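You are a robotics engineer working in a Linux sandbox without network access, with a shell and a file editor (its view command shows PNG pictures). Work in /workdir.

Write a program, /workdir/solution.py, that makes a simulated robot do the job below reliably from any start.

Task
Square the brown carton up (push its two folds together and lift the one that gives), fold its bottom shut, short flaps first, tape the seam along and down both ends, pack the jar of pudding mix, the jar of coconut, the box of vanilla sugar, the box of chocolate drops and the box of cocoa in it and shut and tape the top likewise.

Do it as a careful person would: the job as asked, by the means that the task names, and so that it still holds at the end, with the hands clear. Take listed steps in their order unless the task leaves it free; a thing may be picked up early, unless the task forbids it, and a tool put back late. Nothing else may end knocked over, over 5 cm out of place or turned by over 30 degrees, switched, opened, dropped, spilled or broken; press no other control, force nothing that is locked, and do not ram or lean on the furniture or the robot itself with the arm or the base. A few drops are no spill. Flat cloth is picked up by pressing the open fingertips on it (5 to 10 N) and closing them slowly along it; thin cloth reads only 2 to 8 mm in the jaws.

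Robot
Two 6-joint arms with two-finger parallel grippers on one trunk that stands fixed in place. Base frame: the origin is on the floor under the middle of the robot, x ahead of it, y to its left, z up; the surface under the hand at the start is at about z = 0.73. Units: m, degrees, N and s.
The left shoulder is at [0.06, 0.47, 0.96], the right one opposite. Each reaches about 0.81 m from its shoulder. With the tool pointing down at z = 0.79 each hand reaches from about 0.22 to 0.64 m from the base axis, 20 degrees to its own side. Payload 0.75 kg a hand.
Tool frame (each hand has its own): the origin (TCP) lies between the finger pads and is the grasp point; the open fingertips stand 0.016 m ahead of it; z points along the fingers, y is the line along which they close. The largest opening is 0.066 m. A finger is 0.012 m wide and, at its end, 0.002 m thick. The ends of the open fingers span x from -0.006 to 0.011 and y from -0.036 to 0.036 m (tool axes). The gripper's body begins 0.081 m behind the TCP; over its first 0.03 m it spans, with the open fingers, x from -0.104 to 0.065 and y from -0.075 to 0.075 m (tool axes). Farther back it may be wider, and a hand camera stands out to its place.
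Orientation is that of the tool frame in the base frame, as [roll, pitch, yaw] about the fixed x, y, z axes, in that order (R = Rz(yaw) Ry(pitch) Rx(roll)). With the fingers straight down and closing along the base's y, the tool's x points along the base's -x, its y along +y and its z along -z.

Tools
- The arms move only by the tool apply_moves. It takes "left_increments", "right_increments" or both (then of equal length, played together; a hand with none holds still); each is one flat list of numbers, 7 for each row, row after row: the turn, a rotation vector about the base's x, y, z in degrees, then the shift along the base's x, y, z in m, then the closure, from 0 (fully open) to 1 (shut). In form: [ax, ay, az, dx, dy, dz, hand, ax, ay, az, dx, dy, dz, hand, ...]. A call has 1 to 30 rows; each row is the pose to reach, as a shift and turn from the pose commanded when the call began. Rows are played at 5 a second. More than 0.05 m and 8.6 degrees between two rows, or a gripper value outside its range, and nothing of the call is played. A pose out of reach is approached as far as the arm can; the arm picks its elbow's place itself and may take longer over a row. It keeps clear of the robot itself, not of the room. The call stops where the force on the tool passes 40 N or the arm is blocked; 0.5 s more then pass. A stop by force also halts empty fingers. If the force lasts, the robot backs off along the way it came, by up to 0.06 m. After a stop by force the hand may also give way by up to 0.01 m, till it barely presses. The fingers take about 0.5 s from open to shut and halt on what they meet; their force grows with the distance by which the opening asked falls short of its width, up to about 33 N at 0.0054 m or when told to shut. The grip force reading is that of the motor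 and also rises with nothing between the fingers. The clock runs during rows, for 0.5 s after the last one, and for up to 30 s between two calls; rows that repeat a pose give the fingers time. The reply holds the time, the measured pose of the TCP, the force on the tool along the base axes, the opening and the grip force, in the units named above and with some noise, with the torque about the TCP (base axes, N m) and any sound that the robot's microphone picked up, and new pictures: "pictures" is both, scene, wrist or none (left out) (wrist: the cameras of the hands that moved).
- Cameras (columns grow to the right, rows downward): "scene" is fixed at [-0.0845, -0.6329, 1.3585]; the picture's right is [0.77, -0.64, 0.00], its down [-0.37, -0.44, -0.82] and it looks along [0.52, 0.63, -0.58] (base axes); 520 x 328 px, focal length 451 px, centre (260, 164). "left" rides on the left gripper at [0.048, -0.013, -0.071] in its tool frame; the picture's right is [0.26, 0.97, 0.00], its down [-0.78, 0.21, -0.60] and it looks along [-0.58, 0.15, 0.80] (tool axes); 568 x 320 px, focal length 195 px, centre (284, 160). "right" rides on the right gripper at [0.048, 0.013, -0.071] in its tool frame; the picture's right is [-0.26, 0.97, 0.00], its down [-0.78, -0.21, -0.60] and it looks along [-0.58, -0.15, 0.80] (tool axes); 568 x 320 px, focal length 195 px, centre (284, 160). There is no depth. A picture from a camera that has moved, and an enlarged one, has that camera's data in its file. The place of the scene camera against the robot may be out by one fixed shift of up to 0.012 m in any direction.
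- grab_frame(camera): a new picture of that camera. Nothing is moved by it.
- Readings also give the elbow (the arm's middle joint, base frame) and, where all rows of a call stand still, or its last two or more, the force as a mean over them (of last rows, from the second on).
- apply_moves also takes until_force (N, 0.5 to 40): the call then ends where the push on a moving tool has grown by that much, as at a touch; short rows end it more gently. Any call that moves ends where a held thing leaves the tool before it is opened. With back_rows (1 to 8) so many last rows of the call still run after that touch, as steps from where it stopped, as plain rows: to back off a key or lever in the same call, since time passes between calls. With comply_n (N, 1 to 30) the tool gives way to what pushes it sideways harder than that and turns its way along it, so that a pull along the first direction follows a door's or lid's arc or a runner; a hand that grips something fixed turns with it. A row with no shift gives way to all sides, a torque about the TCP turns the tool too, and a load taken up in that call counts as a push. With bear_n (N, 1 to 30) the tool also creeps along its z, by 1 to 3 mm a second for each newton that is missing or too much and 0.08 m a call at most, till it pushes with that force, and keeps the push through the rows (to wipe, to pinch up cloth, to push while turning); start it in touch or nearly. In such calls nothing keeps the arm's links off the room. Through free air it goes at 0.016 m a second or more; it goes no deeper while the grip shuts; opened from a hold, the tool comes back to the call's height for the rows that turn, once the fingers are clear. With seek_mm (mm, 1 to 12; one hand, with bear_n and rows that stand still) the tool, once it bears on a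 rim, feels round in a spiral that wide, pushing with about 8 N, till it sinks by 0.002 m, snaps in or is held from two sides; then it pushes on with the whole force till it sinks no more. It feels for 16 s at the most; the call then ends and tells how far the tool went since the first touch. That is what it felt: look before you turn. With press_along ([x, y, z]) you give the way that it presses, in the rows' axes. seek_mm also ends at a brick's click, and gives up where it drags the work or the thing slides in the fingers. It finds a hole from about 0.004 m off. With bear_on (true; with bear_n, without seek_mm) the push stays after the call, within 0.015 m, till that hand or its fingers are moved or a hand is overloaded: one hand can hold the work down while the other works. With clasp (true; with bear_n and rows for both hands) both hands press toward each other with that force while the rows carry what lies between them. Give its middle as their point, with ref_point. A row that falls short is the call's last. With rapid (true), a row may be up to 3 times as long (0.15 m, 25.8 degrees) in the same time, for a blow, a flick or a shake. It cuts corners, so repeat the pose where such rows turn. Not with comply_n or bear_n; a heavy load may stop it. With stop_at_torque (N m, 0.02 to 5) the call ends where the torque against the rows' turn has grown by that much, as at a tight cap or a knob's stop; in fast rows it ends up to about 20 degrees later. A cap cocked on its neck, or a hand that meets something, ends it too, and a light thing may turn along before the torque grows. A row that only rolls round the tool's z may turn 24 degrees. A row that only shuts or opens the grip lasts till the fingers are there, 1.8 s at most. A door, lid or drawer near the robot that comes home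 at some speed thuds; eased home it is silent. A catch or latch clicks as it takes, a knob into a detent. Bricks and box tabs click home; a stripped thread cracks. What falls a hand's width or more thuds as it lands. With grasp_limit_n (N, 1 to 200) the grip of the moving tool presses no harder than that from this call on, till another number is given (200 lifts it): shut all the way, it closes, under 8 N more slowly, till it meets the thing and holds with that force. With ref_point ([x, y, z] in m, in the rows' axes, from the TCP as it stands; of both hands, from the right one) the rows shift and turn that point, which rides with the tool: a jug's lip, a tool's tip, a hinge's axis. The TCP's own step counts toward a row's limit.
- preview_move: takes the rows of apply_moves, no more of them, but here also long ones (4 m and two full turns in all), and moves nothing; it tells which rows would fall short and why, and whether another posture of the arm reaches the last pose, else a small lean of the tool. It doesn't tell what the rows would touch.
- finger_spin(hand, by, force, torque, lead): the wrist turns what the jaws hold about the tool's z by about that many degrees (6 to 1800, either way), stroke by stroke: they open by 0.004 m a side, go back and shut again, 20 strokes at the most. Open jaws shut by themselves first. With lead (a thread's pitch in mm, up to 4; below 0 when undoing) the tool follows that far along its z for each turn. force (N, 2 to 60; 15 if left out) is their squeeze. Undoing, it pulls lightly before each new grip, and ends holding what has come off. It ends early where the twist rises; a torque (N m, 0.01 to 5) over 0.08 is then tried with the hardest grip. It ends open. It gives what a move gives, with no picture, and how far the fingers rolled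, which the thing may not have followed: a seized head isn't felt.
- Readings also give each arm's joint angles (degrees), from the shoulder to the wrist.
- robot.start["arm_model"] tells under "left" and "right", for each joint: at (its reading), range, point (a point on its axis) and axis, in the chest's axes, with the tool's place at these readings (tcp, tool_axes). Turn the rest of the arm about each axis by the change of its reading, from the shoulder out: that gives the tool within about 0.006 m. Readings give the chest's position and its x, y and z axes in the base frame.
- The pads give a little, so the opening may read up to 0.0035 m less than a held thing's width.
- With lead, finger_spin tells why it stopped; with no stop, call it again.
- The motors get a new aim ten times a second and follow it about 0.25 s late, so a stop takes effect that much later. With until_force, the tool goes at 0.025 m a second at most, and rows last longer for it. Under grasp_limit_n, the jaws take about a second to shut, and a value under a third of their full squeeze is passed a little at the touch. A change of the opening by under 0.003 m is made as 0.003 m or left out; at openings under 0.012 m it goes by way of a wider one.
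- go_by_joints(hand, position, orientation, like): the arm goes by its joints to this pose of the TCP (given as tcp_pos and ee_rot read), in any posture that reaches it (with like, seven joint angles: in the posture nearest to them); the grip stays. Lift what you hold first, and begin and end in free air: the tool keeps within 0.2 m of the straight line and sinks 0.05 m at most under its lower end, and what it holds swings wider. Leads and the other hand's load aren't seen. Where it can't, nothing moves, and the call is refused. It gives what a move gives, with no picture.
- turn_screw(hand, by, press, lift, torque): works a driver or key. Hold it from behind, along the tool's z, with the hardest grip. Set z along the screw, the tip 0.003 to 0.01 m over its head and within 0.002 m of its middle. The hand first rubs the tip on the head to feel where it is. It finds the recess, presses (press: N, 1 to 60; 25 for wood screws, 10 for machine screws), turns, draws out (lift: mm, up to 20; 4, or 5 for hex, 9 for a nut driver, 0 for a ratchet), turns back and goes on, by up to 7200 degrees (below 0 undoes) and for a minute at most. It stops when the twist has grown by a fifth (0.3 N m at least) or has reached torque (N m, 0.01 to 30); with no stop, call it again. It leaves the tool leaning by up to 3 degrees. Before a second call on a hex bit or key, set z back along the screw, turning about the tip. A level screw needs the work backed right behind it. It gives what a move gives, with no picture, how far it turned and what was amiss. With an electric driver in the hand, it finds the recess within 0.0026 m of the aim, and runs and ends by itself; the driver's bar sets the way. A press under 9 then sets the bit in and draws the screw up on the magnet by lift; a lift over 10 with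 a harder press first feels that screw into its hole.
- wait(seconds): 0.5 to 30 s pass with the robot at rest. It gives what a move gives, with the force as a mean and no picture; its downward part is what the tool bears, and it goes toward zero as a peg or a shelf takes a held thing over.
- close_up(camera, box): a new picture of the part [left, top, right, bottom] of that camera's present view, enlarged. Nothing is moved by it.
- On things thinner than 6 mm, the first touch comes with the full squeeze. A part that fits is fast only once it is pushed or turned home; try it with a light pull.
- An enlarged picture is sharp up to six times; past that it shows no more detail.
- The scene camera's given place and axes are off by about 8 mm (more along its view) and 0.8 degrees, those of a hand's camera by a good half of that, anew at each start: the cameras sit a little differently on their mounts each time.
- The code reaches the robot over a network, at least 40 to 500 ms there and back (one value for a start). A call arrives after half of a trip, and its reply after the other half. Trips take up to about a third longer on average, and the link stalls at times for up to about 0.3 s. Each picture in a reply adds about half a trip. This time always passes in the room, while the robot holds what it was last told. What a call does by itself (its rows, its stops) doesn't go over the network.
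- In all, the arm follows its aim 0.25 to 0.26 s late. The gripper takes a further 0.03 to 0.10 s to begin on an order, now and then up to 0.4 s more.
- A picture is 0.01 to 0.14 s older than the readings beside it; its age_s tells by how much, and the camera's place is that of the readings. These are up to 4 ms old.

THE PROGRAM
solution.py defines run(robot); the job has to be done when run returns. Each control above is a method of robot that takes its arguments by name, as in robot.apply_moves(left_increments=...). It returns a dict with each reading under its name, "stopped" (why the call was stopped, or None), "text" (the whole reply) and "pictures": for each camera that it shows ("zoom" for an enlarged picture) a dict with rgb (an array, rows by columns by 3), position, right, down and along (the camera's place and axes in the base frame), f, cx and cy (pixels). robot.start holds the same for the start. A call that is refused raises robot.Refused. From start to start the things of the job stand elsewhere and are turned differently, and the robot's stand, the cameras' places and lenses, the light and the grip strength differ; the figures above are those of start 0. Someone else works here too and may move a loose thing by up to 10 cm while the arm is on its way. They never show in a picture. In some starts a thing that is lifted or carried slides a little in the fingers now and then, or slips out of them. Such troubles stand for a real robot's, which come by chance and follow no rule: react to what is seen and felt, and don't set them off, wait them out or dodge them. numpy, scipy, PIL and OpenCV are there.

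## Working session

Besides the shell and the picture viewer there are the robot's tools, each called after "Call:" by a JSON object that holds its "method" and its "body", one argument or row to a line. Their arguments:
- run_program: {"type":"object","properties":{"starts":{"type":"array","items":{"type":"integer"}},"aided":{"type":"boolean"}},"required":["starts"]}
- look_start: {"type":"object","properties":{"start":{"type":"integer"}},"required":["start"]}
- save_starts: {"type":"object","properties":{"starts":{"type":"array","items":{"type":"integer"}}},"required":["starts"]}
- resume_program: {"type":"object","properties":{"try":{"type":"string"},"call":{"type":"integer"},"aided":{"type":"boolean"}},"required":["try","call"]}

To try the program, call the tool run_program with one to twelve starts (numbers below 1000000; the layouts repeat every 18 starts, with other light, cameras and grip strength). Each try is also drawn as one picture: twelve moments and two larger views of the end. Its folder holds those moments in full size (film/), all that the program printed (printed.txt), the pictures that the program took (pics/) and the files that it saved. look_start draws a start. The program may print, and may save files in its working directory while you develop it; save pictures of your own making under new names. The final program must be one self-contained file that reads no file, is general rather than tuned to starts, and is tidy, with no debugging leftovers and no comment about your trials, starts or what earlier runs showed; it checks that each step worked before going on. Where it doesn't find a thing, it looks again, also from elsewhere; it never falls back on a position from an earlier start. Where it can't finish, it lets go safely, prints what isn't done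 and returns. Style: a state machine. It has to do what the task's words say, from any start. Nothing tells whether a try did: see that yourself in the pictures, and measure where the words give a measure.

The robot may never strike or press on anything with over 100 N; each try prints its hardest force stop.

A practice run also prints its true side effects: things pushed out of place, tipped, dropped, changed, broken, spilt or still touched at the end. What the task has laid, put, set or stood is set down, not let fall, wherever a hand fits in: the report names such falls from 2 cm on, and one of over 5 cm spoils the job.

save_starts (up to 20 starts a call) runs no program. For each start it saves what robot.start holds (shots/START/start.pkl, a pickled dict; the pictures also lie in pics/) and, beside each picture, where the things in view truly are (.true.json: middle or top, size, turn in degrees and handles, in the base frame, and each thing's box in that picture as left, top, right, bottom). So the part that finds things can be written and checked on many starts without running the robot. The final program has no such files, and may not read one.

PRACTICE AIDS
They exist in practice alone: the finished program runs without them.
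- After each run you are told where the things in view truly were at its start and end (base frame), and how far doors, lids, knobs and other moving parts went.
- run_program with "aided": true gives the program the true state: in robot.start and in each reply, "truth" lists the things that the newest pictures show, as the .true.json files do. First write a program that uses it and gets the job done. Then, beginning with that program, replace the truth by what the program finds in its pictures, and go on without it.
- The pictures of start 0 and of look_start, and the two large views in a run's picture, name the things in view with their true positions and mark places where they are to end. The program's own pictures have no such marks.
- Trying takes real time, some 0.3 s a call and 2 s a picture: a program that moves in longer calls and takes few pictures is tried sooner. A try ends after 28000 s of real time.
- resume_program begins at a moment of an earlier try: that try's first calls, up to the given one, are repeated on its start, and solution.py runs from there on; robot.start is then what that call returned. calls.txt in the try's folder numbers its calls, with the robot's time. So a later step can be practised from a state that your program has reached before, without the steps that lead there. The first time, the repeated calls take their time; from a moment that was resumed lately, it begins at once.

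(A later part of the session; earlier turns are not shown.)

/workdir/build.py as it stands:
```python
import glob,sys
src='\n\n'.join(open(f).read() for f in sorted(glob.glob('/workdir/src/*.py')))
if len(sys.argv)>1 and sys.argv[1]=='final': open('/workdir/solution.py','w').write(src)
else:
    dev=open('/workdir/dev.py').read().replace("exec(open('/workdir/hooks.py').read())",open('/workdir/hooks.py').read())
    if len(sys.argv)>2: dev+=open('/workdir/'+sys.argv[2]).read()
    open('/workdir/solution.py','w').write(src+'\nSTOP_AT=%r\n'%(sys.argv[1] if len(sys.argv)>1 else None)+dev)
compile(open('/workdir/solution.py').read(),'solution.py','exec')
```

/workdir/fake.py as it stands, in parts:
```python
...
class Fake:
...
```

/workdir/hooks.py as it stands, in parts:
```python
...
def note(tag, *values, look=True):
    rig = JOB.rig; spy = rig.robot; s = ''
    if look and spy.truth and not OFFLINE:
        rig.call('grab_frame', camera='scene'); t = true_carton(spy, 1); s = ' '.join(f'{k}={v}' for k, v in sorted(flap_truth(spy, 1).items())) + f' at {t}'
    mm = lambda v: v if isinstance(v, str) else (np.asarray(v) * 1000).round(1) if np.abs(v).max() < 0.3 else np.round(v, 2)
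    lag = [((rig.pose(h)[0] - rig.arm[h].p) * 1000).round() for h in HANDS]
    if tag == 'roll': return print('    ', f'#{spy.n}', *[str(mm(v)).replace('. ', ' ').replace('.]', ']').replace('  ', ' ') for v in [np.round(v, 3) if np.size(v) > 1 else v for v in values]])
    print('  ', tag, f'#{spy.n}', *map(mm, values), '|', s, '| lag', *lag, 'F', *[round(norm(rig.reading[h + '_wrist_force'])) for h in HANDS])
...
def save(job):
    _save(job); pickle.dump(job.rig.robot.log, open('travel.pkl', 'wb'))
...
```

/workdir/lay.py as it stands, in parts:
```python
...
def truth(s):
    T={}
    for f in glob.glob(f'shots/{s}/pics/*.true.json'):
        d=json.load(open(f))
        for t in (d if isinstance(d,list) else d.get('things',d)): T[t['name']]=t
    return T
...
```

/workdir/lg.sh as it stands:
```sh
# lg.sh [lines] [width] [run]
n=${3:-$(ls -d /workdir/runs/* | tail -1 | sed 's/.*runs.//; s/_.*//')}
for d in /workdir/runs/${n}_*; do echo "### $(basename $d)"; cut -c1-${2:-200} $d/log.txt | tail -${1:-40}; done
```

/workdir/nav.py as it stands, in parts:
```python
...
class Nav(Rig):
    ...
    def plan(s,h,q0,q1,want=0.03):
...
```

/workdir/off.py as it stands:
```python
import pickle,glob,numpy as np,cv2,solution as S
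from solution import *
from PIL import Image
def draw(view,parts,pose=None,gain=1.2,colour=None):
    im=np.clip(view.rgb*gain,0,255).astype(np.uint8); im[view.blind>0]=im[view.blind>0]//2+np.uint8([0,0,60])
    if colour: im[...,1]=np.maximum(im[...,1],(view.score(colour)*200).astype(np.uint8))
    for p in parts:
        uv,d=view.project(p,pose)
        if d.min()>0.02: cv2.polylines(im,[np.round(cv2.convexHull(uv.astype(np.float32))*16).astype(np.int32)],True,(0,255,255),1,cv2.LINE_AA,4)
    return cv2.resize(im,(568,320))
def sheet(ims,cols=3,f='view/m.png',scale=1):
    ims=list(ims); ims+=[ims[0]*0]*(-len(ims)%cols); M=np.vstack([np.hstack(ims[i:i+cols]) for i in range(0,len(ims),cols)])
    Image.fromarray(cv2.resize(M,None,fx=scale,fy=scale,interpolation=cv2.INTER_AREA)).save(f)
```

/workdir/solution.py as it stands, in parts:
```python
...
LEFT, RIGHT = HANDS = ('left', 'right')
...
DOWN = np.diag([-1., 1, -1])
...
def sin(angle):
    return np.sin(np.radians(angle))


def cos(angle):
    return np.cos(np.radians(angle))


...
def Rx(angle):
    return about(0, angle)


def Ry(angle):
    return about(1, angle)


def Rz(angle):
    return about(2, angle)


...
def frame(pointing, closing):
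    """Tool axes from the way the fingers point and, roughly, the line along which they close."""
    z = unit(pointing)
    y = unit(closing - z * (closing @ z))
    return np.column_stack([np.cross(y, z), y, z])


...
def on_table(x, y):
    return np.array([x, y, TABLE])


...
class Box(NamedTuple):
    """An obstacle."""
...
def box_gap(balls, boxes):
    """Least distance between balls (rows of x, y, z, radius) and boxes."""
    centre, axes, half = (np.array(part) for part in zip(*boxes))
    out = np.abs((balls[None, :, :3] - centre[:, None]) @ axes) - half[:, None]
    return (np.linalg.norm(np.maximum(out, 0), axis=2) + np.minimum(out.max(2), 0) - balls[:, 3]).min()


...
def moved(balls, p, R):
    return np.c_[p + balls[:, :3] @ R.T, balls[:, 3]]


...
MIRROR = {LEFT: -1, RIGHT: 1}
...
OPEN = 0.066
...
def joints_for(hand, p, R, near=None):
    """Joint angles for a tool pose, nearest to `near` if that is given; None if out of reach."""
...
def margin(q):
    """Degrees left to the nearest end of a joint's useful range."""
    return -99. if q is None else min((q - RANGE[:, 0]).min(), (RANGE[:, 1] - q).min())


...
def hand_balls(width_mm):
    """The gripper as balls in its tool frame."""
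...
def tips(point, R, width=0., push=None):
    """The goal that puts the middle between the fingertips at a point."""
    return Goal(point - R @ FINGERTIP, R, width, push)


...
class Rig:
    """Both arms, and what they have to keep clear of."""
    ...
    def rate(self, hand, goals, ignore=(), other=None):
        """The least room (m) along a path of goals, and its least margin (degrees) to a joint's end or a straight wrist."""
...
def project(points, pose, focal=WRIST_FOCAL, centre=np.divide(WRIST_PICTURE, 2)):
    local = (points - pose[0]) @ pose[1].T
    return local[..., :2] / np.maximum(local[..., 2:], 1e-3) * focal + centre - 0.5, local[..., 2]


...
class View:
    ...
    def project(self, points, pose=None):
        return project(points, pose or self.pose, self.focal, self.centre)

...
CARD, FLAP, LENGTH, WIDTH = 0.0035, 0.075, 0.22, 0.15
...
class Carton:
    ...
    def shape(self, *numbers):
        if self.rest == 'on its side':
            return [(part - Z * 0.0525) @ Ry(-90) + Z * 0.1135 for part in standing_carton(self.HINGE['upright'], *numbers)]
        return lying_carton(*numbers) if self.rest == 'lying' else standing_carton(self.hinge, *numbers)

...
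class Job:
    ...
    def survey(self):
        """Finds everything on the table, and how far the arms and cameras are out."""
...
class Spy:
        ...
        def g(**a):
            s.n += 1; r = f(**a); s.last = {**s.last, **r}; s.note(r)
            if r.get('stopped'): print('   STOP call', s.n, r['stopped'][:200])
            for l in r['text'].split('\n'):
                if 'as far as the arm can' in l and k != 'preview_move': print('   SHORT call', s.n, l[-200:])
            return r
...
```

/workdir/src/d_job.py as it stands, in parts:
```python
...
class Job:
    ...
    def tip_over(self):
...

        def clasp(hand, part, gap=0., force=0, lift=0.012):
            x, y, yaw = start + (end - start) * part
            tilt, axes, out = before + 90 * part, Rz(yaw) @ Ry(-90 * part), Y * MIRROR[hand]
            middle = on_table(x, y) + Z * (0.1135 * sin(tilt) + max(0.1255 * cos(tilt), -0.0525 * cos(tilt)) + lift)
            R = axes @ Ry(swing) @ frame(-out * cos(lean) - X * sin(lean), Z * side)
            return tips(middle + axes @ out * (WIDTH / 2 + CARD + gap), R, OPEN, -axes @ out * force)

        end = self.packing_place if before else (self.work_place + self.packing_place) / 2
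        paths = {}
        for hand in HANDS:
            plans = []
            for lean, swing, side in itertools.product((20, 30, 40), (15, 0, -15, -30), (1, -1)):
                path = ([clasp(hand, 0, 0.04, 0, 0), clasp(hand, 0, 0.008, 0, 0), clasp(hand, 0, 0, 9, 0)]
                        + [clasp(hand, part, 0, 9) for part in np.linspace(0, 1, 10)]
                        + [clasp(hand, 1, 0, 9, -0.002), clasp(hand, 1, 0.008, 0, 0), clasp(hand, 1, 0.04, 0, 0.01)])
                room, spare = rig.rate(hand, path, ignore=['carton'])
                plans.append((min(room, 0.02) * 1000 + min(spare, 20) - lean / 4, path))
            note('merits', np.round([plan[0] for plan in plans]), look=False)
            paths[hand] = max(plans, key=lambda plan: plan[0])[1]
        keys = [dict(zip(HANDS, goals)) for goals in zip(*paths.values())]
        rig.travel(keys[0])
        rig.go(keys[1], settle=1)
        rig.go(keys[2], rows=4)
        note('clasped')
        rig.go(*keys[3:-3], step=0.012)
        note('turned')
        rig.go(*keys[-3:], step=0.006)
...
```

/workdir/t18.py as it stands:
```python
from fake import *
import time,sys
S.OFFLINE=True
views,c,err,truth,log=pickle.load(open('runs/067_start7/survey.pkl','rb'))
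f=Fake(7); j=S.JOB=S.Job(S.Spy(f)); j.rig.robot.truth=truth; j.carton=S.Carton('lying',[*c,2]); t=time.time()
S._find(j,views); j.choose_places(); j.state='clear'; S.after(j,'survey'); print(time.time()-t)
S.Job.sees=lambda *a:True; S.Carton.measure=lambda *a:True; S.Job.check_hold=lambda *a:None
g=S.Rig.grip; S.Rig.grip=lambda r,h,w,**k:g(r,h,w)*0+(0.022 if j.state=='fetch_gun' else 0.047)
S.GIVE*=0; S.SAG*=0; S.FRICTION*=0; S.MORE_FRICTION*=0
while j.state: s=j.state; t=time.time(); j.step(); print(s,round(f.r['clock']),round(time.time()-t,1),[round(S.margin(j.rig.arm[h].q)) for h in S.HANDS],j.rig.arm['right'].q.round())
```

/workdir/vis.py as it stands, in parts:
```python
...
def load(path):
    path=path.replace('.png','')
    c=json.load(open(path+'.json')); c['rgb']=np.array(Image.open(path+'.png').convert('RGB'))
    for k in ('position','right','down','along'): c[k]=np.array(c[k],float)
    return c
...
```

```bash
cd /workdir && cat > t37.py <<'EOF'
from fake import *
from solution import *
import time
f=Fake(7); rig=Rig(Spy(f)); rig.obstacles={}
def best(hand,start,end,before):
    def clasp(part,gap=0.,lift=0.012):
        x,y,yaw=start+(end-start)*part
        tilt,axes,out=before+90*part,Rz(yaw)@Ry(-90*part),Y*MIRROR[hand]
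        middle=on_table(x,y)+Z*(0.1135*sin(tilt)+max(0.1255*cos(tilt),-0.0525*cos(tilt))+lift)
        R=axes@Ry(swing)@frame(-out*cos(lean)-X*sin(lean),Z*side)
        return tips(middle+axes@out*(WIDTH/2+CARD+gap),R,OPEN)
    plans=[]
    for lean,swing,side in itertools.product((10,20,30,40),(15,0,-15,-30,-45,-60),(1,-1)):
        path=[clasp(0,0.025,0),clasp(0,0,0)]+[clasp(p) for p in np.linspace(0,1,7)]+[clasp(1,0,0),clasp(1,0.025,0.01)]
        room,spare=rig.rate(hand,path); plans.append((round(min(room,0.02)*1000+min(spare,20)-lean/4),lean,swing,side,round(room*1000),round(spare)))
    return max(plans)
for wx,wy,px in ((0.40,-0.15,0.37),(0.41,-0.13,0.41),(0.455,-0.15,0.45)):
  w=np.array([wx,wy,150]); p=np.array([px,0.47-np.sqrt(0.54**2-(px-0.06)**2),140])
  for my,myaw in ((-0.05,165),(0,165),(0,180),(-0.05,180)):
    m=np.array([max(px,0.41),my,myaw]); print(w,m,*[best(h,a,b,c) for a,b,c in ((w,m,0),(m,p,90)) for h in HANDS])
EOF
python t37.py; cat /tmp/lay35.txt
```

```text
[  0.4   -0.15 150.  ] [  0.41  -0.05 165.  ] (28, 40, -15, -1, 71, 18) (38, 10, -60, 1, 23, 23) (26, 40, 15, -1, 23, 16) (10, 40, -60, 1, 7, 13)
[  0.4   -0.15 150.  ] [  0.41   0.   165.  ] (28, 40, -15, -1, 71, 18) (38, 10, -60, 1, 23, 23) (28, 40, 15, -1, 23, 18) (-1, 40, -60, 1, 7, 2)
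[  0.4   -0.15 150.  ] [  0.41   0.   180.  ] (30, 40, -30, -1, 92, 21) (38, 10, -60, 1, 23, 22) (26, 30, 15, -1, 19, 14) (17, 40, -60, 1, 7, 24)
[  0.4   -0.15 150.  ] [  0.41  -0.05 180.  ] (30, 40, -30, -1, 92, 21) (38, 10, -60, 1, 23, 23) (22, 30, 15, -1, 19, 10) (17, 40, -60, 1, 7, 27)
[  0.41  -0.13 150.  ] [  0.41  -0.05 165.  ] (29, 40, -15, -1, 71, 19) (38, 10, -60, 1, 30, 23) (26, 40, 15, -1, 23, 16) (23, 30, -60, 1, 10, 22)
[  0.41  -0.13 150.  ] [  0.41   0.   165.  ] (29, 40, -15, -1, 71, 19) (38, 10, -60, 1, 30, 23) (26, 40, 15, -1, 23, 16) (19, 30, -60, 1, 10, 16)
[  0.41  -0.13 150.  ] [  0.41   0.   180.  ] (30, 40, -30, -1, 92, 22) (38, 10, -60, 1, 30, 22) (21, 30, 15, -1, 19, 10) (32, 30, -45, 1, 20, 22)
[  0.41  -0.13 150.  ] [  0.41  -0.05 180.  ] (30, 40, -30, -1, 92, 22) (38, 10, -60, 1, 30, 23) (21, 30, 15, -1, 19, 10) (32, 30, -45, 1, 20, 22)
[  0.455  -0.15  150.   ] [  0.45  -0.05 165.  ] (22, 40, -15, -1, 71, 12) (38, 10, 15, 1, 32, 24) (21, 40, 15, -1, 23, 11) (28, 30, -45, 1, 20, 16)
[  0.455  -0.15  150.   ] [  0.45   0.   165.  ] (22, 40, -15, -1, 71, 12) (38, 10, 15, 1, 32, 24) (21, 40, 15, -1, 23, 11) (22, 40, -60, 1, 19, 13)
[  0.455  -0.15  150.   ] [  0.45   0.   180.  ] (24, 40, -30, -1, 92, 14) (38, 10, 15, 1, 32, 24) (15, 40, 15, -1, 23, 5) (32, 30, -45, 1, 20, 22)
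[  0.455  -0.15  150.   ] [  0.45  -0.05 180.  ] (24, 40, -30, -1, 92, 14) (38, 10, 15, 1, 32, 24) (14, 30, 15, -1, 19, 3) (32, 30, -45, 1, 20, 22)
```

```bash
cd /workdir && python - <<'EOF'
s=open('src/d_job.py').read()
s=s.replace("end = self.packing_place if before else (self.work_place + self.packing_place) / 2","end = self.packing_place if before else np.array([max(0.41, self.packing_place[0]), -0.03, 175])")
s=s.replace("itertools.product((20, 30, 40), (15, 0, -15, -30), (1, -1))","itertools.product((10, 20, 30, 40), range(-60, 16, 15), (1, -1))")
s=s.replace("[clasp(hand, 0, 0.04, 0, 0), clasp","[clasp(hand, 0, 0.028, 0, 0), clasp").replace("clasp(hand, 1, 0.04, 0, 0.01)])","clasp(hand, 1, 0.028, 0, 0.01)])")
s=s.replace("""                plans.append((min(room, 0.02) * 1000 + min(spare, 20) - lean / 4, path))
            note('merits', np.round([plan[0] for plan in plans]), look=False)
""","""                plans.append((min(room, 0.02) * 1000 + min(spare, 20) - lean / 4, path, lean, swing, side))
            note('best', *np.array(max(plans, key=lambda plan: plan[0]), object)[[0, 2, 3, 4]], look=False)
""")
open('src/d_job.py','w').write(s)
EOF
python build.py None && python t18.py 2>&1 | grep -v "^     #" | tail -13 | cut -c1-220; cat /tmp/lay35.txt
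```

```text
   best #222 29.65 40 -30 -1 |  | lag [0. 0. 0.] [0. 0. 0.] F 2 1
   best #222 37.5 10 -60 1 |  | lag [0. 0. 0.] [0. 0. 0.] F 2 1
   clasped #225 |  | lag [0. 0. 0.] [ 0. -0.  0.] F 2 1
   turned #226 |  | lag [0. 0. 0.] [ 0.  0. -0.] F 2 1
   released #227 |  | lag [-0.  0.  0.] [0. 0. 0.] F 2 1
tip_over 495 0.9 [27, 28] [ 19.  42. 113. 102.  79.  85.]
   best #231 15.58 40 -15 -1 |  | lag [0. 0. 0.] [-0.  0. -0.] F 2 1
   best #231 19.03 40 -60 1 |  | lag [0. 0. 0.] [-0.  0. -0.] F 2 1
   clasped #234 |  | lag [-0.  0. -0.] [ 0. -0. -0.] F 2 1
   turned #235 |  | lag [-0.  0.  0.] [ 0. -0. -0.] F 2 1
   released #236 |  | lag [0. 0. 0.] [ 0.  0. -0.] F 2 1
tip_over 520 1.1 [6, 30] [ 43.  40. 125. 133.  61.  77.]
splay 528 0.1 [63, 61] [56.  3. 93.  1. 65. -2.]
```

Call:
{"method": "resume_program", "body": {
  "try": "075_start3",
  "call": 261,
  "aided": true
}}

```text
start 3: the program ran to its end; ended at 729 s after 89 calls; force stops 0; side effects: none; picture: runs/076_start3/film.png
truly, at the start (base frame, m): brown carton middle [0.294, -0.153, 0.732], turned -88.0 degrees; jar of pudding mix middle [0.489, 0.02, 0.763], turned -91.0 degrees; brown carton inside top [0.25, -0.155, 0.808], turned -88.0 degrees; jar of coconut middle [0.369, 0.117, 0.763], turned -114.0 degrees; box of vanilla sugar middle [0.352, 0.02, 0.748], turned -91.0 degrees; box of chocolate drops middle [0.548, 0.14, 0.749], turned 109.0 degrees; box of cocoa middle [0.339, 0.208, 0.761], turned -154.0 degrees; brown carton back top flap middle [0.389, -0.299, 0.741], turned to 0.0 degrees (shut 90.0, open 0.0); brown carton back wall middle [0.3, -0.303, 0.741], turned to 178.0 degrees (shut 90.0, open 0.0); brown carton front top flap middle [0.383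, -0.149, 0.732], turned to 0.0 degrees (shut 90.0, open 0.0); brown carton left top flap middle [0.378, -0.114, 0.738], turned to 0.0 degrees (shut 90.0, open 0.0); brown carton left wall middle [0.293, -0.118, 0.738], turned to 2.0 degrees (shut 90.0, open 0.0); brown carton back bottom flap middle [0.212, -0.306, 0.741], turned to 0.0 degrees (shut 90.0, open 0.0); carton leaflet middle [0.637, -0.24, 0.863], turned -91.0 degrees; brown carton front bottom flap middle [0.205, -0.157, 0.732], turned to 0.0 degrees (shut 90.0, open 0.0); brown carton left bottom flap middle [0.208, -0.121, 0.738], turned to 0.0 degrees (shut 90.0, open 0.0)
truly, at the end (base frame, m): brown carton middle [0.366, -0.056, 0.782], turned 141.0 degrees; jar of pudding mix middle [0.456, 0.546, 0.763], turned -34.0 degrees; brown carton inside top [0.414, 0.004, 0.738], turned 141.0 degrees; jar of coconut middle [0.476, 0.427, 0.763], turned -72.0 degrees; box of vanilla sugar middle [0.319, 0.308, 0.748], turned -66.0 degrees; box of chocolate drops middle [0.556, 0.352, 0.749], turned 129.0 degrees; box of cocoa middle [0.439, 0.308, 0.761], turned -135.0 degrees; brown carton front top flap middle [0.367, -0.055, 0.871], turned to 1.5 degrees (shut 90.0, open 0.0); brown carton right top flap middle [0.324, 0.075, 0.867], turned to 0.4 degrees (shut 90.0, open 0.0); brown carton back top flap middle [0.456, 0.067, 0.871], turned to 1.5 degrees (shut 90.0, open 0.0); brown carton left top flap middle [0.499, -0.064, 0.867], turned to -0.3 degrees (shut 90.0, open 0.0); brown carton right wall middle [0.324, 0.076, 0.782], turned to 87.5 degrees (shut 90.0, open 0.0); brown carton back wall middle [0.457, 0.068, 0.782], turned to 92.5 degrees (shut 90.0, open 0.0); brown carton right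 bottom flap middle [0.355, 0.053, 0.736], turned to 89.9 degrees (shut 90.0, open 0.0); brown carton left wall middle [0.499, -0.064, 0.782], turned to 87.4 degrees (shut 90.0, open 0.0); brown carton front bottom flap middle [0.39, -0.026, 0.732], turned to 90.2 degrees (shut 90.0, open 0.0)
truly, parts that move: brown carton back top flap turns from 90 (shut) to 0 (open) degrees: 0 at the start, -0.3 to 3.7 on the way, 1.5 at the end; brown carton back wall turns from 90 (shut) to 0 (open) degrees: 178 at the start, 91.8 to 178 on the way, 92.5 at the end; brown carton front top flap turns from 90 (shut) to 0 (open) degrees: 0 at the start, -2.4 to 1.6 on the way, 1.5 at the end; brown carton left top flap turns from 90 (shut) to 0 (open) degrees: 0 at the start, -0.5 to 0 on the way, -0.3 at the end; brown carton left wall turns from 90 (shut) to 0 (open) degrees: 2 at the start, 2 to 88.2 on the way, 87.4 at the end; brown carton back bottom flap turns from 90 (shut) to 0 (open) degrees: 0 at the start, 0 to 90.5 on the way, 90.1 at the end; brown carton front bottom flap turns from 90 (shut) to 0 (open) degrees: 0 at the start, -0.4 to 90.3 on the way, 90.2 at the end; brown carton left bottom flap turns from 90 (shut) to 0 (open) degrees: 0 at the start, 0 to 97.9 on the way, 89.9 at the end
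```

```bash
cd /workdir && sh lg.sh 75 200; cat /tmp/lay35.txt /tmp/lay0.txt
```

```text
### 076_start3
checkpoint distance [  0.044 127.356] clock 552.4
== tape call 262 t 554 real 3 cpu 0
     #263 [-146  20] 70 [-142  4  9] [-2 -2 6] [0 0] 21.7 
     #264 [-136 -44] 70 [-135  2 -46] [-3 -3 7] [0 0] 21.7 
     #266 [-126 -44] 70 [-120  1 -48] [-3 -4 10] [7 0] 22.1 
     #267 [-126 -44] 70 [-113  1 -45] [-3 -4 10] [9 0] 22.4 
     #268 [-126 -44] 70 [-108  -1 -45] [-3 -4 11] [11 0] 22.5 
     #269 [-126 -44] 70 [-104  -3 -44] [-3 -2 11] [13 0] 22.7 
     #270 [-126 -30] 70 [-102  -1 -37] [-3 -1 15] [14 0] 22.7 heard: rip
     #271 [-126 -17] 70 [-100  -1 -18] [-3 -1 16] [14 0] 22.7 heard: rip
     #272 [-126  -5] 70 [-98 -2 -6] [-3 0 16] [14 0] 22.7 heard: rip
     #274 [-132  0] 70 [-131  4  8] [-4 -2 11] [0 0] 21.7 
     #275 [-129  26] 70 [-131  2  29] [-3 -3 9] [0 0] 21.7 
     #276 [-105  22] 70 [-106  -1  21] [-2 -3 10] [0 0] 21.7 
     #277 [-105  10] 70 [-104  1  14] [-3 -4 10] [ 0 -7] 21.7 heard: rip
     #278 [-85 10] 70 [-88  2 14] [-1 -5 10] [ 0 -8] 21.7 
     #279 [-65 10] 70 [-67  1 14] [-0 -5 10] [ 0 -8] 21.7 heard: rip
     #280 [-45 10] 70 [-45 -1 14] [-0 -5 10] [ 0 -8] 21.7 heard: rip
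     #281 [-25 10] 70 [-25  0 14] [-0 -5 10] [ 0 -8] 21.7 heard: rip
   begun #282 | bB=90.3 fB=90.3 fT=-0.7 lB=90.0 lT=-0.4 rB=90.0 w=87.4 at [  0.408  -0.146 151.658   0.016] | lag [2. 0. 6.] [ 0. -3. -6.] F 20 15
     #284 [-2 10] 65 [-1 -1 14] [-1 -5 10] [ 0 -7] 21.7 heard: rip
     #285 [20 10] 65 [19 0 14] [ 0 -5 10] [ 0 -8] 21.7 heard: rip
     #286 [42 10] 65 [40 2 14] [ 1 -6 10] [ 0 -8] 21.7 heard: rip
     #287 [64 10] 65 [64 -2 14] [ 1 -5 10] [ 0 -8] 21.7 heard: rip
     #288 [86 10] 65 [86 -1 14] [ 2 -4 10] [ 0 -8] 21.7 heard: rip
     #289 [108 10] 65 [107 -0 14] [ 2 -4 10] [ 0 -8] 21.7 heard: rip
     #292 [112 24] 60 [117 -0 27] [-1 -4 8] [0 0] 21.7 
     #293 [136 20] 30 [136 -1 21] [-2 -3 7] [0 0] 21.7 
     #294 [132 -8] 30 [131 -0 -7] [-1 -3 7] [0 0] 21.7 
     #295 [122 -8] 30 [119  3 -7] [-1 -5 6] [-7 0] 22.5 heard: rip
     #296 [122 -24] 30 [116  1 -20] [-1 -5 4] [-8 0] 22.7 
     #297 [122 -40] 30 [116  0 -38] [-1 -6 3] [-8 0] 22.7 heard: rip
     #298 [122 -56] 30 [116  0 -55] [-1 -6 2] [-8 0] 22.7 
     #299 [122 -60] 42 [113  1 -60] [-1 -6 2] [-8 0] 22.7 
     #300 [125 -60] 50 [117 -2 -57] [-1 -5 0] [-8 0] 22.9 
     #301 [128 -60] 58 [124 -3 -55] [-1 -3 -3] [-8 0] 22.9 
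     #302 [151 -50] 45 [151  0 -59] [-1 -3 3] [0 0] 22.5 
     #303 [156 80] 45 [157 -0 76] [-2 -3 5] [0 0] 22.5 heard: snap
   taped #305 [3 4 6 2] | bB=90.3 bT=1.6 fB=90.2 lB=90.0 lT=-0.4 rB=90.0 w=87.5 at [  0.409  -0.145 151.733   0.123] | lag [2. 2. 1.] [-1. -0. -4.] F 8 13
   gun off (gun axes) [ 1.3 -6.6 -9. ] -28.0 89 model -30 89 fresh 0
== stow_gun call 307 t 626 real 195 cpu 1
== tip_over call 316 t 653 real 250 cpu 1
   measured #321 True q 0.69/4 [ 0.405 -0.157] [150.8   0.8  90.   90.   89.6  89.8] doubt [0.8 0.7] err [ -3.9 -11.3  -1. ] bB=90.3 bT=1.6 fB=90.2 fT=-0.6 lB=90.0 lT=-0.4 rB=90.0 w=87.5
   best #321 29.95 40 -30 -1 |  | lag [-0. -0.  3.] [ 0. -1. -1.] F 6 13
   best #321 37.5 10 -60 1 |  | lag [-0. -0.  3.] [ 0. -1. -1.] F 6 13
   clasped #326 | bB=90.3 bT=1.8 fB=90.2 fT=-0.4 lB=90.0 lT=-0.4 rB=90.0 w=87.5 at [  0.411  -0.148 150.965   0.419] | lag [6. 4. 0.] [ 1. -1.  2.] F 23 18
   turned #328 | bB=90.2 bT=0.9 fB=90.2 fT=-0.4 lB=89.9 lT=-0.4 rT=0.6 w=87.5 at [  0.407  -0.101 177.313  91.067] | lag [ 4.  5. -0.] [ 3. -3. -1.] F 10 20
   released #330 | bB=90.2 bT=0.9 fB=90.2 fT=-0.4 lB=89.9 lT=-0.4 rT=0.6 w=87.5 at [  0.402  -0.1   174.978  87.457] | lag [ 0.  2. -1.] [-1.  1. -1.] F 18 15
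== tip_over call 331 t 686 real 332 cpu 3
   measured #335 True q 0.63/4 [ 0.408 -0.029] [173.8  -3.7   0.    0.   -0.2  -0.1] doubt [0.6 0.8] err [ 6.  70.9 -1.2] bB=90.2 bT=0.9 fB=90.2 fT=-0.4 lB=89.9 lT=-0.4 rB=89.9 rT=0.6 w=87.5
   best #335 20.64 30 0 -1 |  | lag [ 1. -1.  1.] [ 1. -1. -1.] F 6 6
   best #335 15.03 40 -60 1 |  | lag [ 1. -1.  1.] [ 1. -1. -1.] F 6 6
   clasped #340 | bT=0.9 fB=90.2 fT=-0.4 lT=-0.4 rB=89.9 rT=0.6 w=87.5 at [  0.404  -0.098 173.63   90.21 ] | lag [6. 6. 1.] [ 3. -5. -2.] F 22 25
   turned #342 | bB=90.1 bT=1.5 fB=90.2 fT=1.5 lB=89.9 rB=89.9 rT=0.4 w=87.5 at [  0.413   0.008 141.725   0.132] | lag [5. 7. 0.] [-1. -1. -1.] F 20 23
   released #344 | bB=90.1 bT=1.5 fB=90.2 fT=1.5 lB=89.9 rB=89.9 rT=0.4 w=87.5 at [  0.411   0.006 141.36    0.076] | lag [-0.  2. -1.] [ 3. -1.  0.] F 6 15
== splay call 345 t 718 real 403 cpu 4
   measured #349 True q 0.77/1 [ 0.411 -0.002] [140.6  -3.1   2.2  -0.8  -0.8   2.8] doubt [0.9 0.8] err [-0.4 -8.2 -0.7] bT=1.5 fB=90.2 fT=1.5 rB=89.9 rT=0.4 w=87.5
== END None call 350 t 728 real 420 cpu 4
score 0.007 62
0 [  0.052   0.022 211.937  14.7    -2.211] gap 0.0117 room 0.0114
1 [ -0.038   0.024 127.949 -16.276   1.555] gap 0.0111 room 0.0175
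2 [ -0.002  -0.033 396.292   7.834  -6.745] gap 0.0087 room 0.0108
3 [  0.072  -0.036 305.277 -26.59    8.   ] gap 0.0109 room 0.0109
4 [ -0.073  -0.025 368.849  27.904  -8.   ] gap 0.0105 room 0.014
score 0.0069 62
0 [  0.054   0.022 398.38  -26.418  -5.449] gap 0.0105 room 0.0155
1 [ -0.021   0.028 400.    -13.027   6.324] gap 0.0094 room 0.013
2 [ -0.004  -0.03  399.061   7.78   -3.654] gap 0.0113 room 0.0116
3 [  0.073  -0.039 303.176 -28.      8.   ] gap 0.0096 room 0.0103
4 [ -0.073  -0.022 368.611  28.     -7.548] gap 0.0099 room 0.015
score 0.0068 62
0 [  0.051   0.021 400.    -25.469  -4.287] gap 0.0114 room 0.0162
1 [ -0.025   0.026 400.     -5.007   5.56 ] gap 0.0108 room 0.0129
2 [ -0.005  -0.031 400.      6.082  -4.321] gap 0.0101 room 0.0116
3 [  0.073  -0.038 304.231 -28.      8.   ] gap 0.0095 room 0.0107
4 [ -0.074  -0.026 373.525  28.     -6.852] gap 0.0087 room 0.0126
score -0.0009 44
0 [  0.038   0.026 397.562 -25.841  -0.876] gap 0.0068 room 0.0029
1 [ -0.052   0.035 327.082  17.91    8.   ] gap 0.0043 room 0.0019
2 [ -0.01   -0.037 397.309  20.558  -4.018] gap 0.0045 room 0.0005
3 [  0.071  -0.027 311.105 -26.707   4.13 ] gap 0.0117 room 0.008
4 [ -0.073  -0.041 392.699  28.     -5.453] gap 0.0043 room 0.0024
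score -0.0011 44
0 [  0.06    0.032 393.607 -28.      2.646] gap 0.0018 room 0.0023
1 [ -0.026   0.017 393.906  -6.781   6.037] gap 0.005 room 0.0018
2 [ -0.009  -0.032 392.232  13.6    -7.428] gap 0.0067 room 0.0015
3 [  0.066  -0.034 304.319 -28.      4.72 ] gap 0.009 room 0.0095
4 [ -0.077  -0.026 391.796  27.42    1.17 ] gap 0.0048 room 0.0011
score -0.0023 44
0 [  0.068  -0.029 306.34  -28.      0.579] gap 0.0004 room 0.0013
1 [ -0.032   0.032 397.847 -16.767   7.894] gap 0.0059 room 0.0026
2 [  0.001  -0.033 394.178  11.254  -8.   ] gap 0.0072 room 0.0011
3 [  0.026   0.023 400.    -19.699   0.378] gap -0.0006 room 0.004
4 [ -0.067  -0.033 394.27   24.709  -2.203] gap 0.0081 room 0.0015
```

View /workdir/runs/076_start3/film.png

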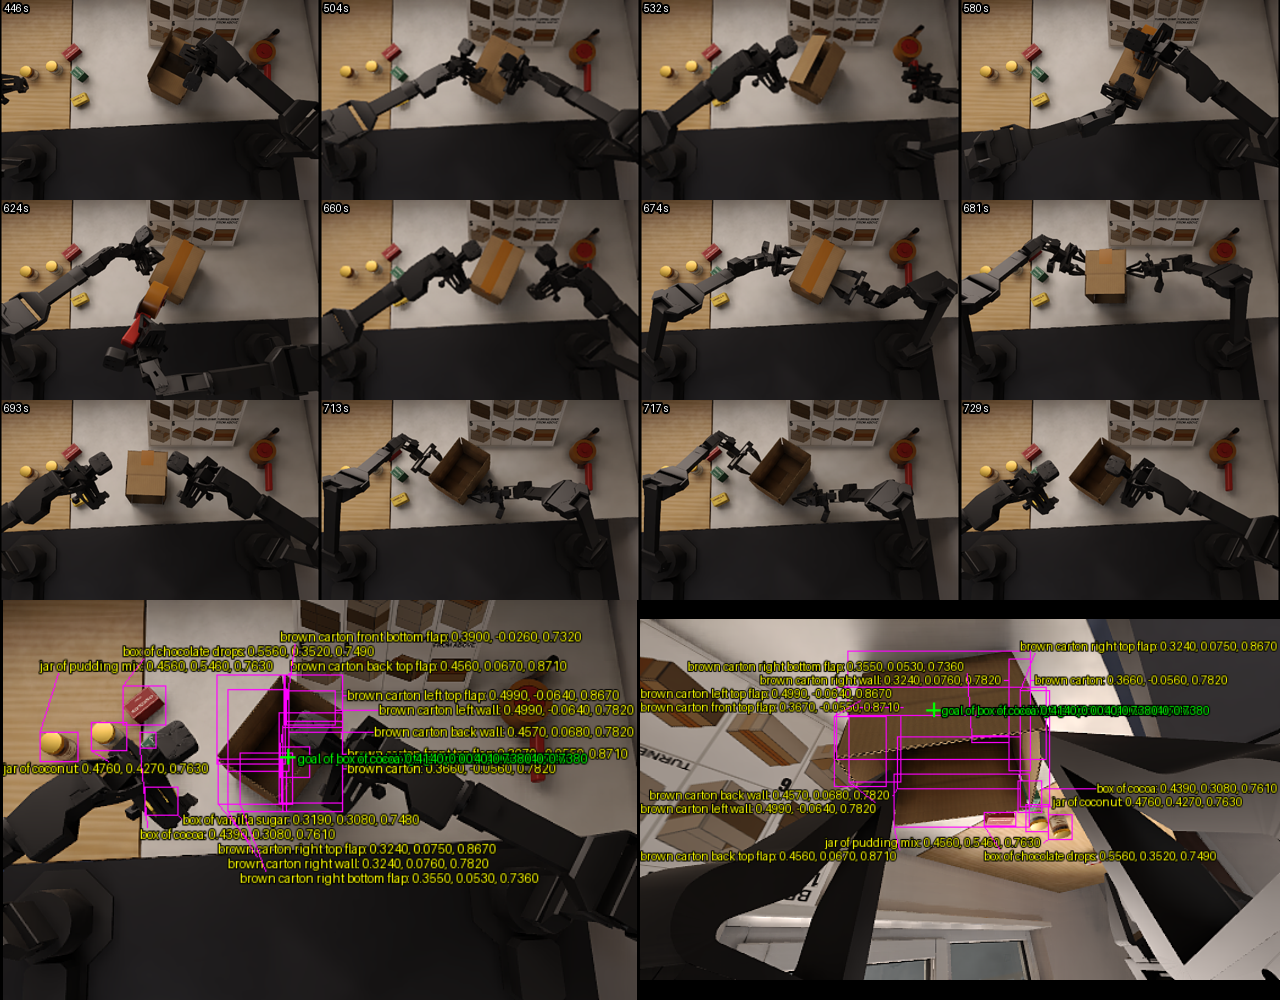

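```bash
cd /workdir && ls runs/076_start3 runs/076_start3/film | head -40; cat t35.py; python -c "
from PIL import Image
import glob
f=sorted(glob.glob('runs/076_start3/film/*'))
a=Image.open(f[8]); print(a.size)
w,h=a.size
b=Image.open(f[4])
o=Image.new('RGB',(1200,600))
o.paste(a.crop((int(w*.33),int(h*.15),int(w*.6),int(h*.6))).resize((600,600),Image.LANCZOS),(0,0))
o.paste(b.crop((int(w*.4),int(h*.15),int(w*.7),int(h*.65))).resize((600,600),Image.LANCZOS),(600,0)); o.save('view/m.png')"
```

```text
runs/076_start3:
calls.txt
film
film.png
log.txt
m321.pkl
m335.pkl
m349.pkl
pics
printed.txt
solution.py
travel.pkl

runs/076_start3/film:
00_446s.png
01_504s.png
02_532s.png
03_580s.png
04_624s.png
05_660s.png
06_674s.png
07_681s.png
08_693s.png
09_713s.png
10_717s.png
11_729s.png
from off import *
import sys,types
m=types.ModuleType('solmod')
views,rest,was,spread,f=pickle.load(open(sys.argv[1],'rb')); c=Carton(rest,f.x); ims=[]
for v in views:
  for face in (1,-1,0):
    y,z=np.meshgrid(np.arange(-0.09,0.09,0.0005),np.arange(0.02,-0.12,-0.0005))
    P=np.dstack([np.full_like(y,face*0.1135),y,z+c.hinge+0.002]) if face else np.dstack([z*2+0.1,y,np.full_like(y,c.hinge+0.002)])
    P=c.origin+P@c.axes.T
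    if face and (v.pose[0]-c.origin)@c.axes[:,0]*face<0.12: continue
    uv,d=v.project(P); im=cv2.remap(v.rgb,uv.astype(np.float32),None,cv2.INTER_CUBIC); im=np.clip(im*(200/np.percentile(im[100:200,100:260],95)),0,255).astype(np.uint8)
    if face:
        for k in range(0,101,10): im[40+2*k,:(30 if k%50==0 else 12)]=(0,255,255)
    ims.append(im)
Image.fromarray(np.hstack(ims)).save('view/m.png')
(640, 400)
```

View /workdir/view/m.png

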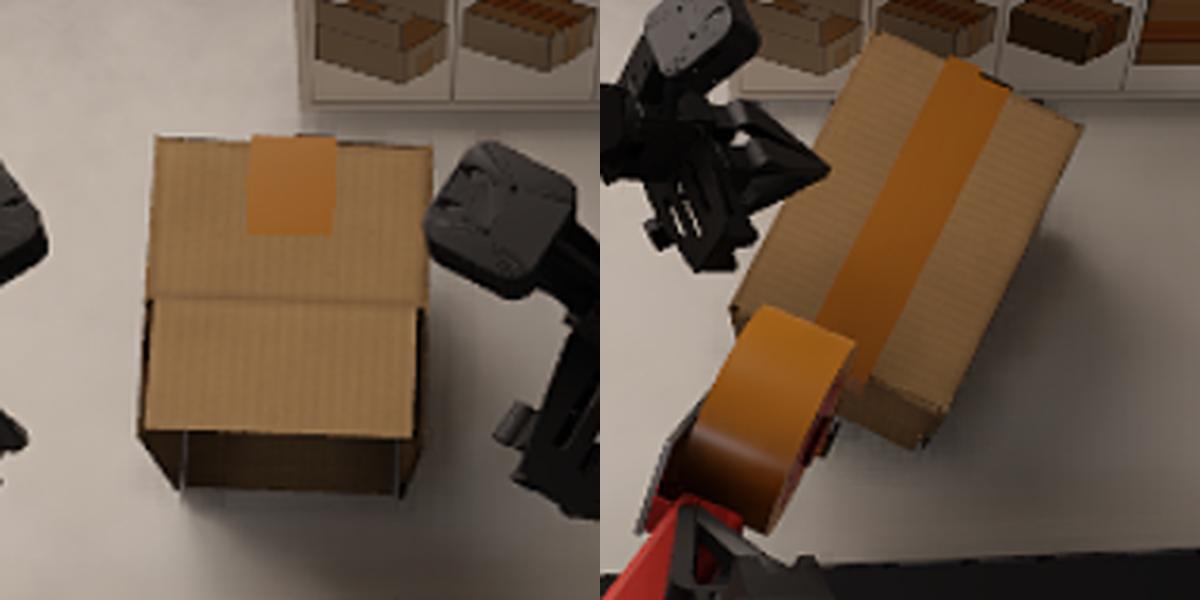

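```bash
cd /workdir
cat > t38.py <<'EOF'
# packing layout search with kinematics
from solution import *
import sys,time
SPLAY=float(sys.argv[1]); dice=np.random.default_rng(int(sys.argv[2]))
H=0.103; FL=0.007
def boxes(sp):
    out=[]
    for s in (1,-1):
        out+=[Box(np.array([0,s*0.0768,H/2]),np.eye(3),np.array([0.113,0.0018,H/2])),Box(np.array([s*0.1118,0,0.0873]),np.eye(3),np.array([0.0018,0.075,0.0873]))]
        d=Z*cos(sp)+s*Y*sin(sp); out.append(Box(np.array([0,s*0.0768,H])+d*0.0375,np.column_stack([X,np.cross(d,X),d]),np.array([0.111,0.0018,0.0375])))
    return out
C=boxes(SPLAY)
SZ=[(0.08,0.045,0.038),(0.07,0.04,0.036),(0.052,0.045,0.062),(0.054,0.054,0.066),(0.054,0.054,0.066)]
e=np.linspace(-1,1,7); SQ=np.array([[x,y] for x in e for y in e if max(abs(x),abs(y))==1]); CI=np.array([[0.027*cos(k),0.027*sin(k)] for k in range(0,360,20)])
PL=[(on_table(px,0.47-np.sqrt(0.54**2-(px-0.06)**2)),Rz(140)) for px in (0.37,0.45)]
IG=[Box(np.array([0,0.055,0.02]),np.eye(3),np.array([0.04,0.012,0.1]))]
def item(i,x):
    a,n,yaw,lean,tilt=x; l,w,h=SZ[i]; G=Rz(yaw)@Rx(tilt); R=G@Ry(lean)@DOWN
    tip=np.array([a,n,FL+0.003+abs(sin(tilt))*w/2])+G@(Z*(h-0.02))+R[:,2]*abs(lean)/6000; g=tips(tip,R); hb=hand_balls(min(66,round(w*1000+14)))
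    P=(CI if i>2 else (SQ*[l/2,w/2])@Rz(yaw)[:2,:2].T)+[a,n]; PB=np.c_[P,np.full(len(P),0.02),np.zeros(len(P))]
    gap=min(0.11-np.abs(P[:,0]).max(),0.075-np.abs(P[:,1]).max())+0.002
    if h>0.05: gap=min(gap,0.008+box_gap(PB,IG))
    B=moved(hb,g.p,R); room=box_gap(np.vstack([B+[0,0,up,0] for up in (0,0.02,0.045,0.07)]),C)
    sp=min(margin(joints_for(LEFT,o+A@(g.p+Z*up),A@R)) for o,A in PL for up in (0,0.19))
    bx=[Box(np.array([a,n,FL+h/2]),Rz(k),np.array([0.0265,0.008,h/2])) for k in range(0,180,30)] if i>2 else [Box(np.array([a,n,FL+h/2]),Rz(yaw),np.array([l,w,h])/2)]
    return gap,room,sp,PB,B,bx
def total(its,x,show=False):
    placed_=[]; tot=[]
    for i,(gap,room,sp,PB,B,bx) in enumerate(its):
        g2,r2=(box_gap(PB,placed_),box_gap(B,placed_)+0.002) if placed_ else (1,1)
        tot+=[gap,room,g2,r2,(sp-4)*0.001]; placed_+=bx
        if show: print(i,np.round(x[i],3),'wall',round(gap-0.002,4),'others',round(g2,4),'room',round(room,4),round(r2,4),'spare',round(sp))
    tot=np.array(tot); return -np.log(np.exp(-tot*600).sum())/600-np.abs(x[:3,3]).sum()*1.5e-5-np.abs(x[:,4]).sum()*3e-5
t0=time.time(); hi=np.array([[0.09,0.06,400,15,5]]*3+[[0.09,0.06,400,28,5]]*2); lo=-hi; out=[]
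S0=np.array([[0.052,0.022,211.9,14.7,-2],[-0.038,0.024,128,-15,1.5],[-0.002,-0.033,36,8,-5],[0.072,-0.036,305,-26,5],[-0.073,-0.025,9,28,-5]])
while time.time()-t0<float(sys.argv[3]):
    x=S0.copy(); x[:,:2]+=dice.normal(size=(5,2))*0.004
    if dice.random()<0.5: x[:,0]*=-1; x[:,2]=180-x[:,2]; x[:,4]*=-1
    for i in range(5):
        if dice.random()<0.4: x[i,2]=dice.uniform(60,300)
        x[i,2]%=360
        if abs(x[i,2]-170)>115: x[i,2]=(x[i,2]+180)%360; x[i,3:]*=-1
    if dice.random()<0.3: x[[2,3],:2]=x[[3,2],:2]
    its=[item(i,x[i]) for i in range(5)]; s=total(its,x)
    for it in range(4000):
        y=x.copy(); i=dice.integers(5); sc=10**dice.uniform(-1.3,0); y[i]+=dice.normal(size=5)*[0.015,0.015,30,12,6]*sc*(dice.random(5)<0.6)
        y=np.clip(y,lo,hi); jt=list(its); jt[i]=item(i,y[i]); t=total(jt,y)
        if t>s-0.0002*(1-it/4000)*dice.exponential(): x,s,its=y,t,jt
    out.append((s,x,its))
for s,x,its in sorted(out,key=lambda e:-e[0])[:3]: print('score',round(s,4),len(out)); total(its,x,True)
EOF
(python t38.py 35 0 150 > /tmp/l35.txt 2>&1 &) ; python t38.py 50 1 150 > /tmp/l50.txt; sleep 5; cat /tmp/l35.txt /tmp/l50.txt
```

```text
score 0.0044 49
0 [  0.052   0.026 212.83   14.913  -4.072] wall 0.0081 others 1 room 0.0093 1 spare 21
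1 [ -0.039   0.027 125.014 -15.     -0.067] wall 0.0076 others 0.0151 room 0.012 0.0179 spare 16
2 [ -0.001  -0.042 270.171 -15.     -2.471] wall 0.0072 others 0.009 room 0.0123 0.0247 spare 22
3 [  0.063  -0.037 137.002  21.3     1.94 ] wall 0.0118 others 0.009 room 0.0083 0.0108 spare 14
4 [ -0.072  -0.027 216.776 -28.     -1.476] wall 0.0105 others 0.0115 room 0.0114 0.0115 spare 20
score 0.0041 49
0 [  0.049   0.025 220.281  11.926  -1.07 ] wall 0.007 others 1 room 0.009 1 spare 22
1 [ -0.043   0.027 125.456 -14.893   0.957] wall 0.0081 others 0.0115 room 0.0105 0.0227 spare 17
2 [ -0.003  -0.033 229.851 -10.95    0.795] wall 0.0071 others 0.0088 room 0.0118 0.0095 spare 25
3 [  0.066  -0.036 137.088  22.472   0.873] wall 0.0125 others 0.0088 room 0.008 0.0191 spare 12
4 [ -0.073  -0.033 220.747 -28.     -0.248] wall 0.0101 others 0.0112 room 0.0096 0.0109 spare 18
score 0.0038 49
0 [  0.054   0.025 213.588  15.     -2.563] wall 0.0092 others 1 room 0.0089 1 spare 21
1 [ -0.037   0.028 120.954 -15.      0.016] wall 0.0072 others 0.0158 room 0.0108 0.017 spare 16
2 [ -0.001  -0.041 269.72  -14.78   -0.477] wall 0.0076 others 0.0086 room 0.0117 0.0231 spare 20
3 [  0.066  -0.038 316.821 -23.654  -0.316] wall 0.0105 others 0.0099 room 0.0071 0.0097 spare 11
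4 [ -0.073  -0.032 218.883 -28.     -0.795] wall 0.0095 others 0.0149 room 0.01 0.0119 spare 19
score 0.0044 49
0 [  0.052   0.025 211.951  15.     -4.224] wall 0.0094 others 1 room 0.0099 1 spare 21
1 [ -0.043   0.026 128.455 -14.583   3.488] wall 0.009 others 0.0164 room 0.0124 0.0208 spare 18
2 [ -0.003  -0.034 230.024 -13.417  -0.408] wall 0.007 others 0.0096 room 0.0118 0.0097 spare 26
3 [  0.065  -0.036 136.377  21.531   0.381] wall 0.0127 others 0.0091 room 0.0081 0.0181 spare 13
4 [ -0.073  -0.032 219.376 -27.902  -0.63 ] wall 0.0099 others 0.011 room 0.01 0.0115 spare 18
score 0.0044 49
0 [  0.049   0.023 204.458  15.     -5.   ] wall 0.0145 others 1 room 0.0087 1 spare 20
1 [ -0.039   0.028 124.639 -13.098   0.597] wall 0.0073 others 0.012 room 0.0117 0.0139 spare 16
2 [ -0.002  -0.033 118.196  -0.194   1.702] wall 0.0084 others 0.0079 room 0.0121 0.0094 spare 22
3 [  0.066  -0.034 136.726  21.184  -0.258] wall 0.0148 others 0.0097 room 0.0084 0.0106 spare 13
4 [ -0.073  -0.025 215.493 -28.     -1.895] wall 0.0099 others 0.0115 room 0.0116 0.0148 spare 20
score 0.0042 49
0 [  0.045   0.026 216.556  11.594  -4.418] wall 0.0071 others 1 room 0.0105 1 spare 23
1 [ -0.038   0.027 118.522 -14.125   2.221] wall 0.0078 others 0.0102 room 0.0125 0.0125 spare 17
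2 [ -0.005  -0.043 270.586 -10.907  -0.288] wall 0.0061 others 0.0082 room 0.0219 0.0241 spare 17
3 [  0.06   -0.037 137.744  20.705   2.902] wall 0.0119 others 0.0096 room 0.009 0.0133 spare 14
4 [ -0.075  -0.025 213.545 -28.     -1.471] wall 0.0082 others 0.01 room 0.01 0.0114 spare 20
```

```bash
cd /workdir && sed -e 's/    for i,(gap,room,sp,PB,B,bx) in enumerate(its):/    for i in (3,4,1,0,2):\n        gap,room,sp,PB,B,bx=its[i]/' t38.py > t39.py && (python t39.py 40 0 150 > /tmp/l35.txt 2>&1 &) ; python - <<'EOF'
import json,glob,pickle,numpy as np
from PIL import Image
import solution as S
ims=[]
for run in sorted(glob.glob('runs/0[67]*/survey.pkl'))[-6:]:
    try: views,c,err,truth,log=pickle.load(open(run,'rb'))
    except Exception as e: print(run,e); continue
    row=[]
    for name in ('jar of pudding mix','jar of coconut'):
        if name not in truth: row+= [np.zeros((150,150,3),np.uint8)]*3; continue
        P=np.array(truth[name]['centre']); o=[]
        for v in views:
            uv,d=v.project(P)
            if d>0.05 and 20<uv[0]<v.rgb.shape[1]-20 and 20<uv[1]<v.rgb.shape[0]-20 and not v.blind[int(uv[1]),int(uv[0])]:
                r=0.06*v.focal/d; o.append((r,np.array(Image.fromarray(v.rgb).crop((uv[0]-r,uv[1]-r,uv[0]+r,uv[1]+r)).resize((150,150),Image.LANCZOS))))
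        o=[e[1] for e in sorted(o,key=lambda e:-e[0])][:3]; row+=o+[np.zeros((150,150,3),np.uint8)]*(3-len(o))
    ims.append(np.hstack(row)); print(run)
Image.fromarray(np.vstack(ims)).save('view/m.png')
EOF
```

```text
runs/068_start7/survey.pkl
runs/069_start7/survey.pkl
runs/072_start10/survey.pkl
runs/072_start13/survey.pkl
runs/072_start3/survey.pkl
runs/072_start9/survey.pkl
```

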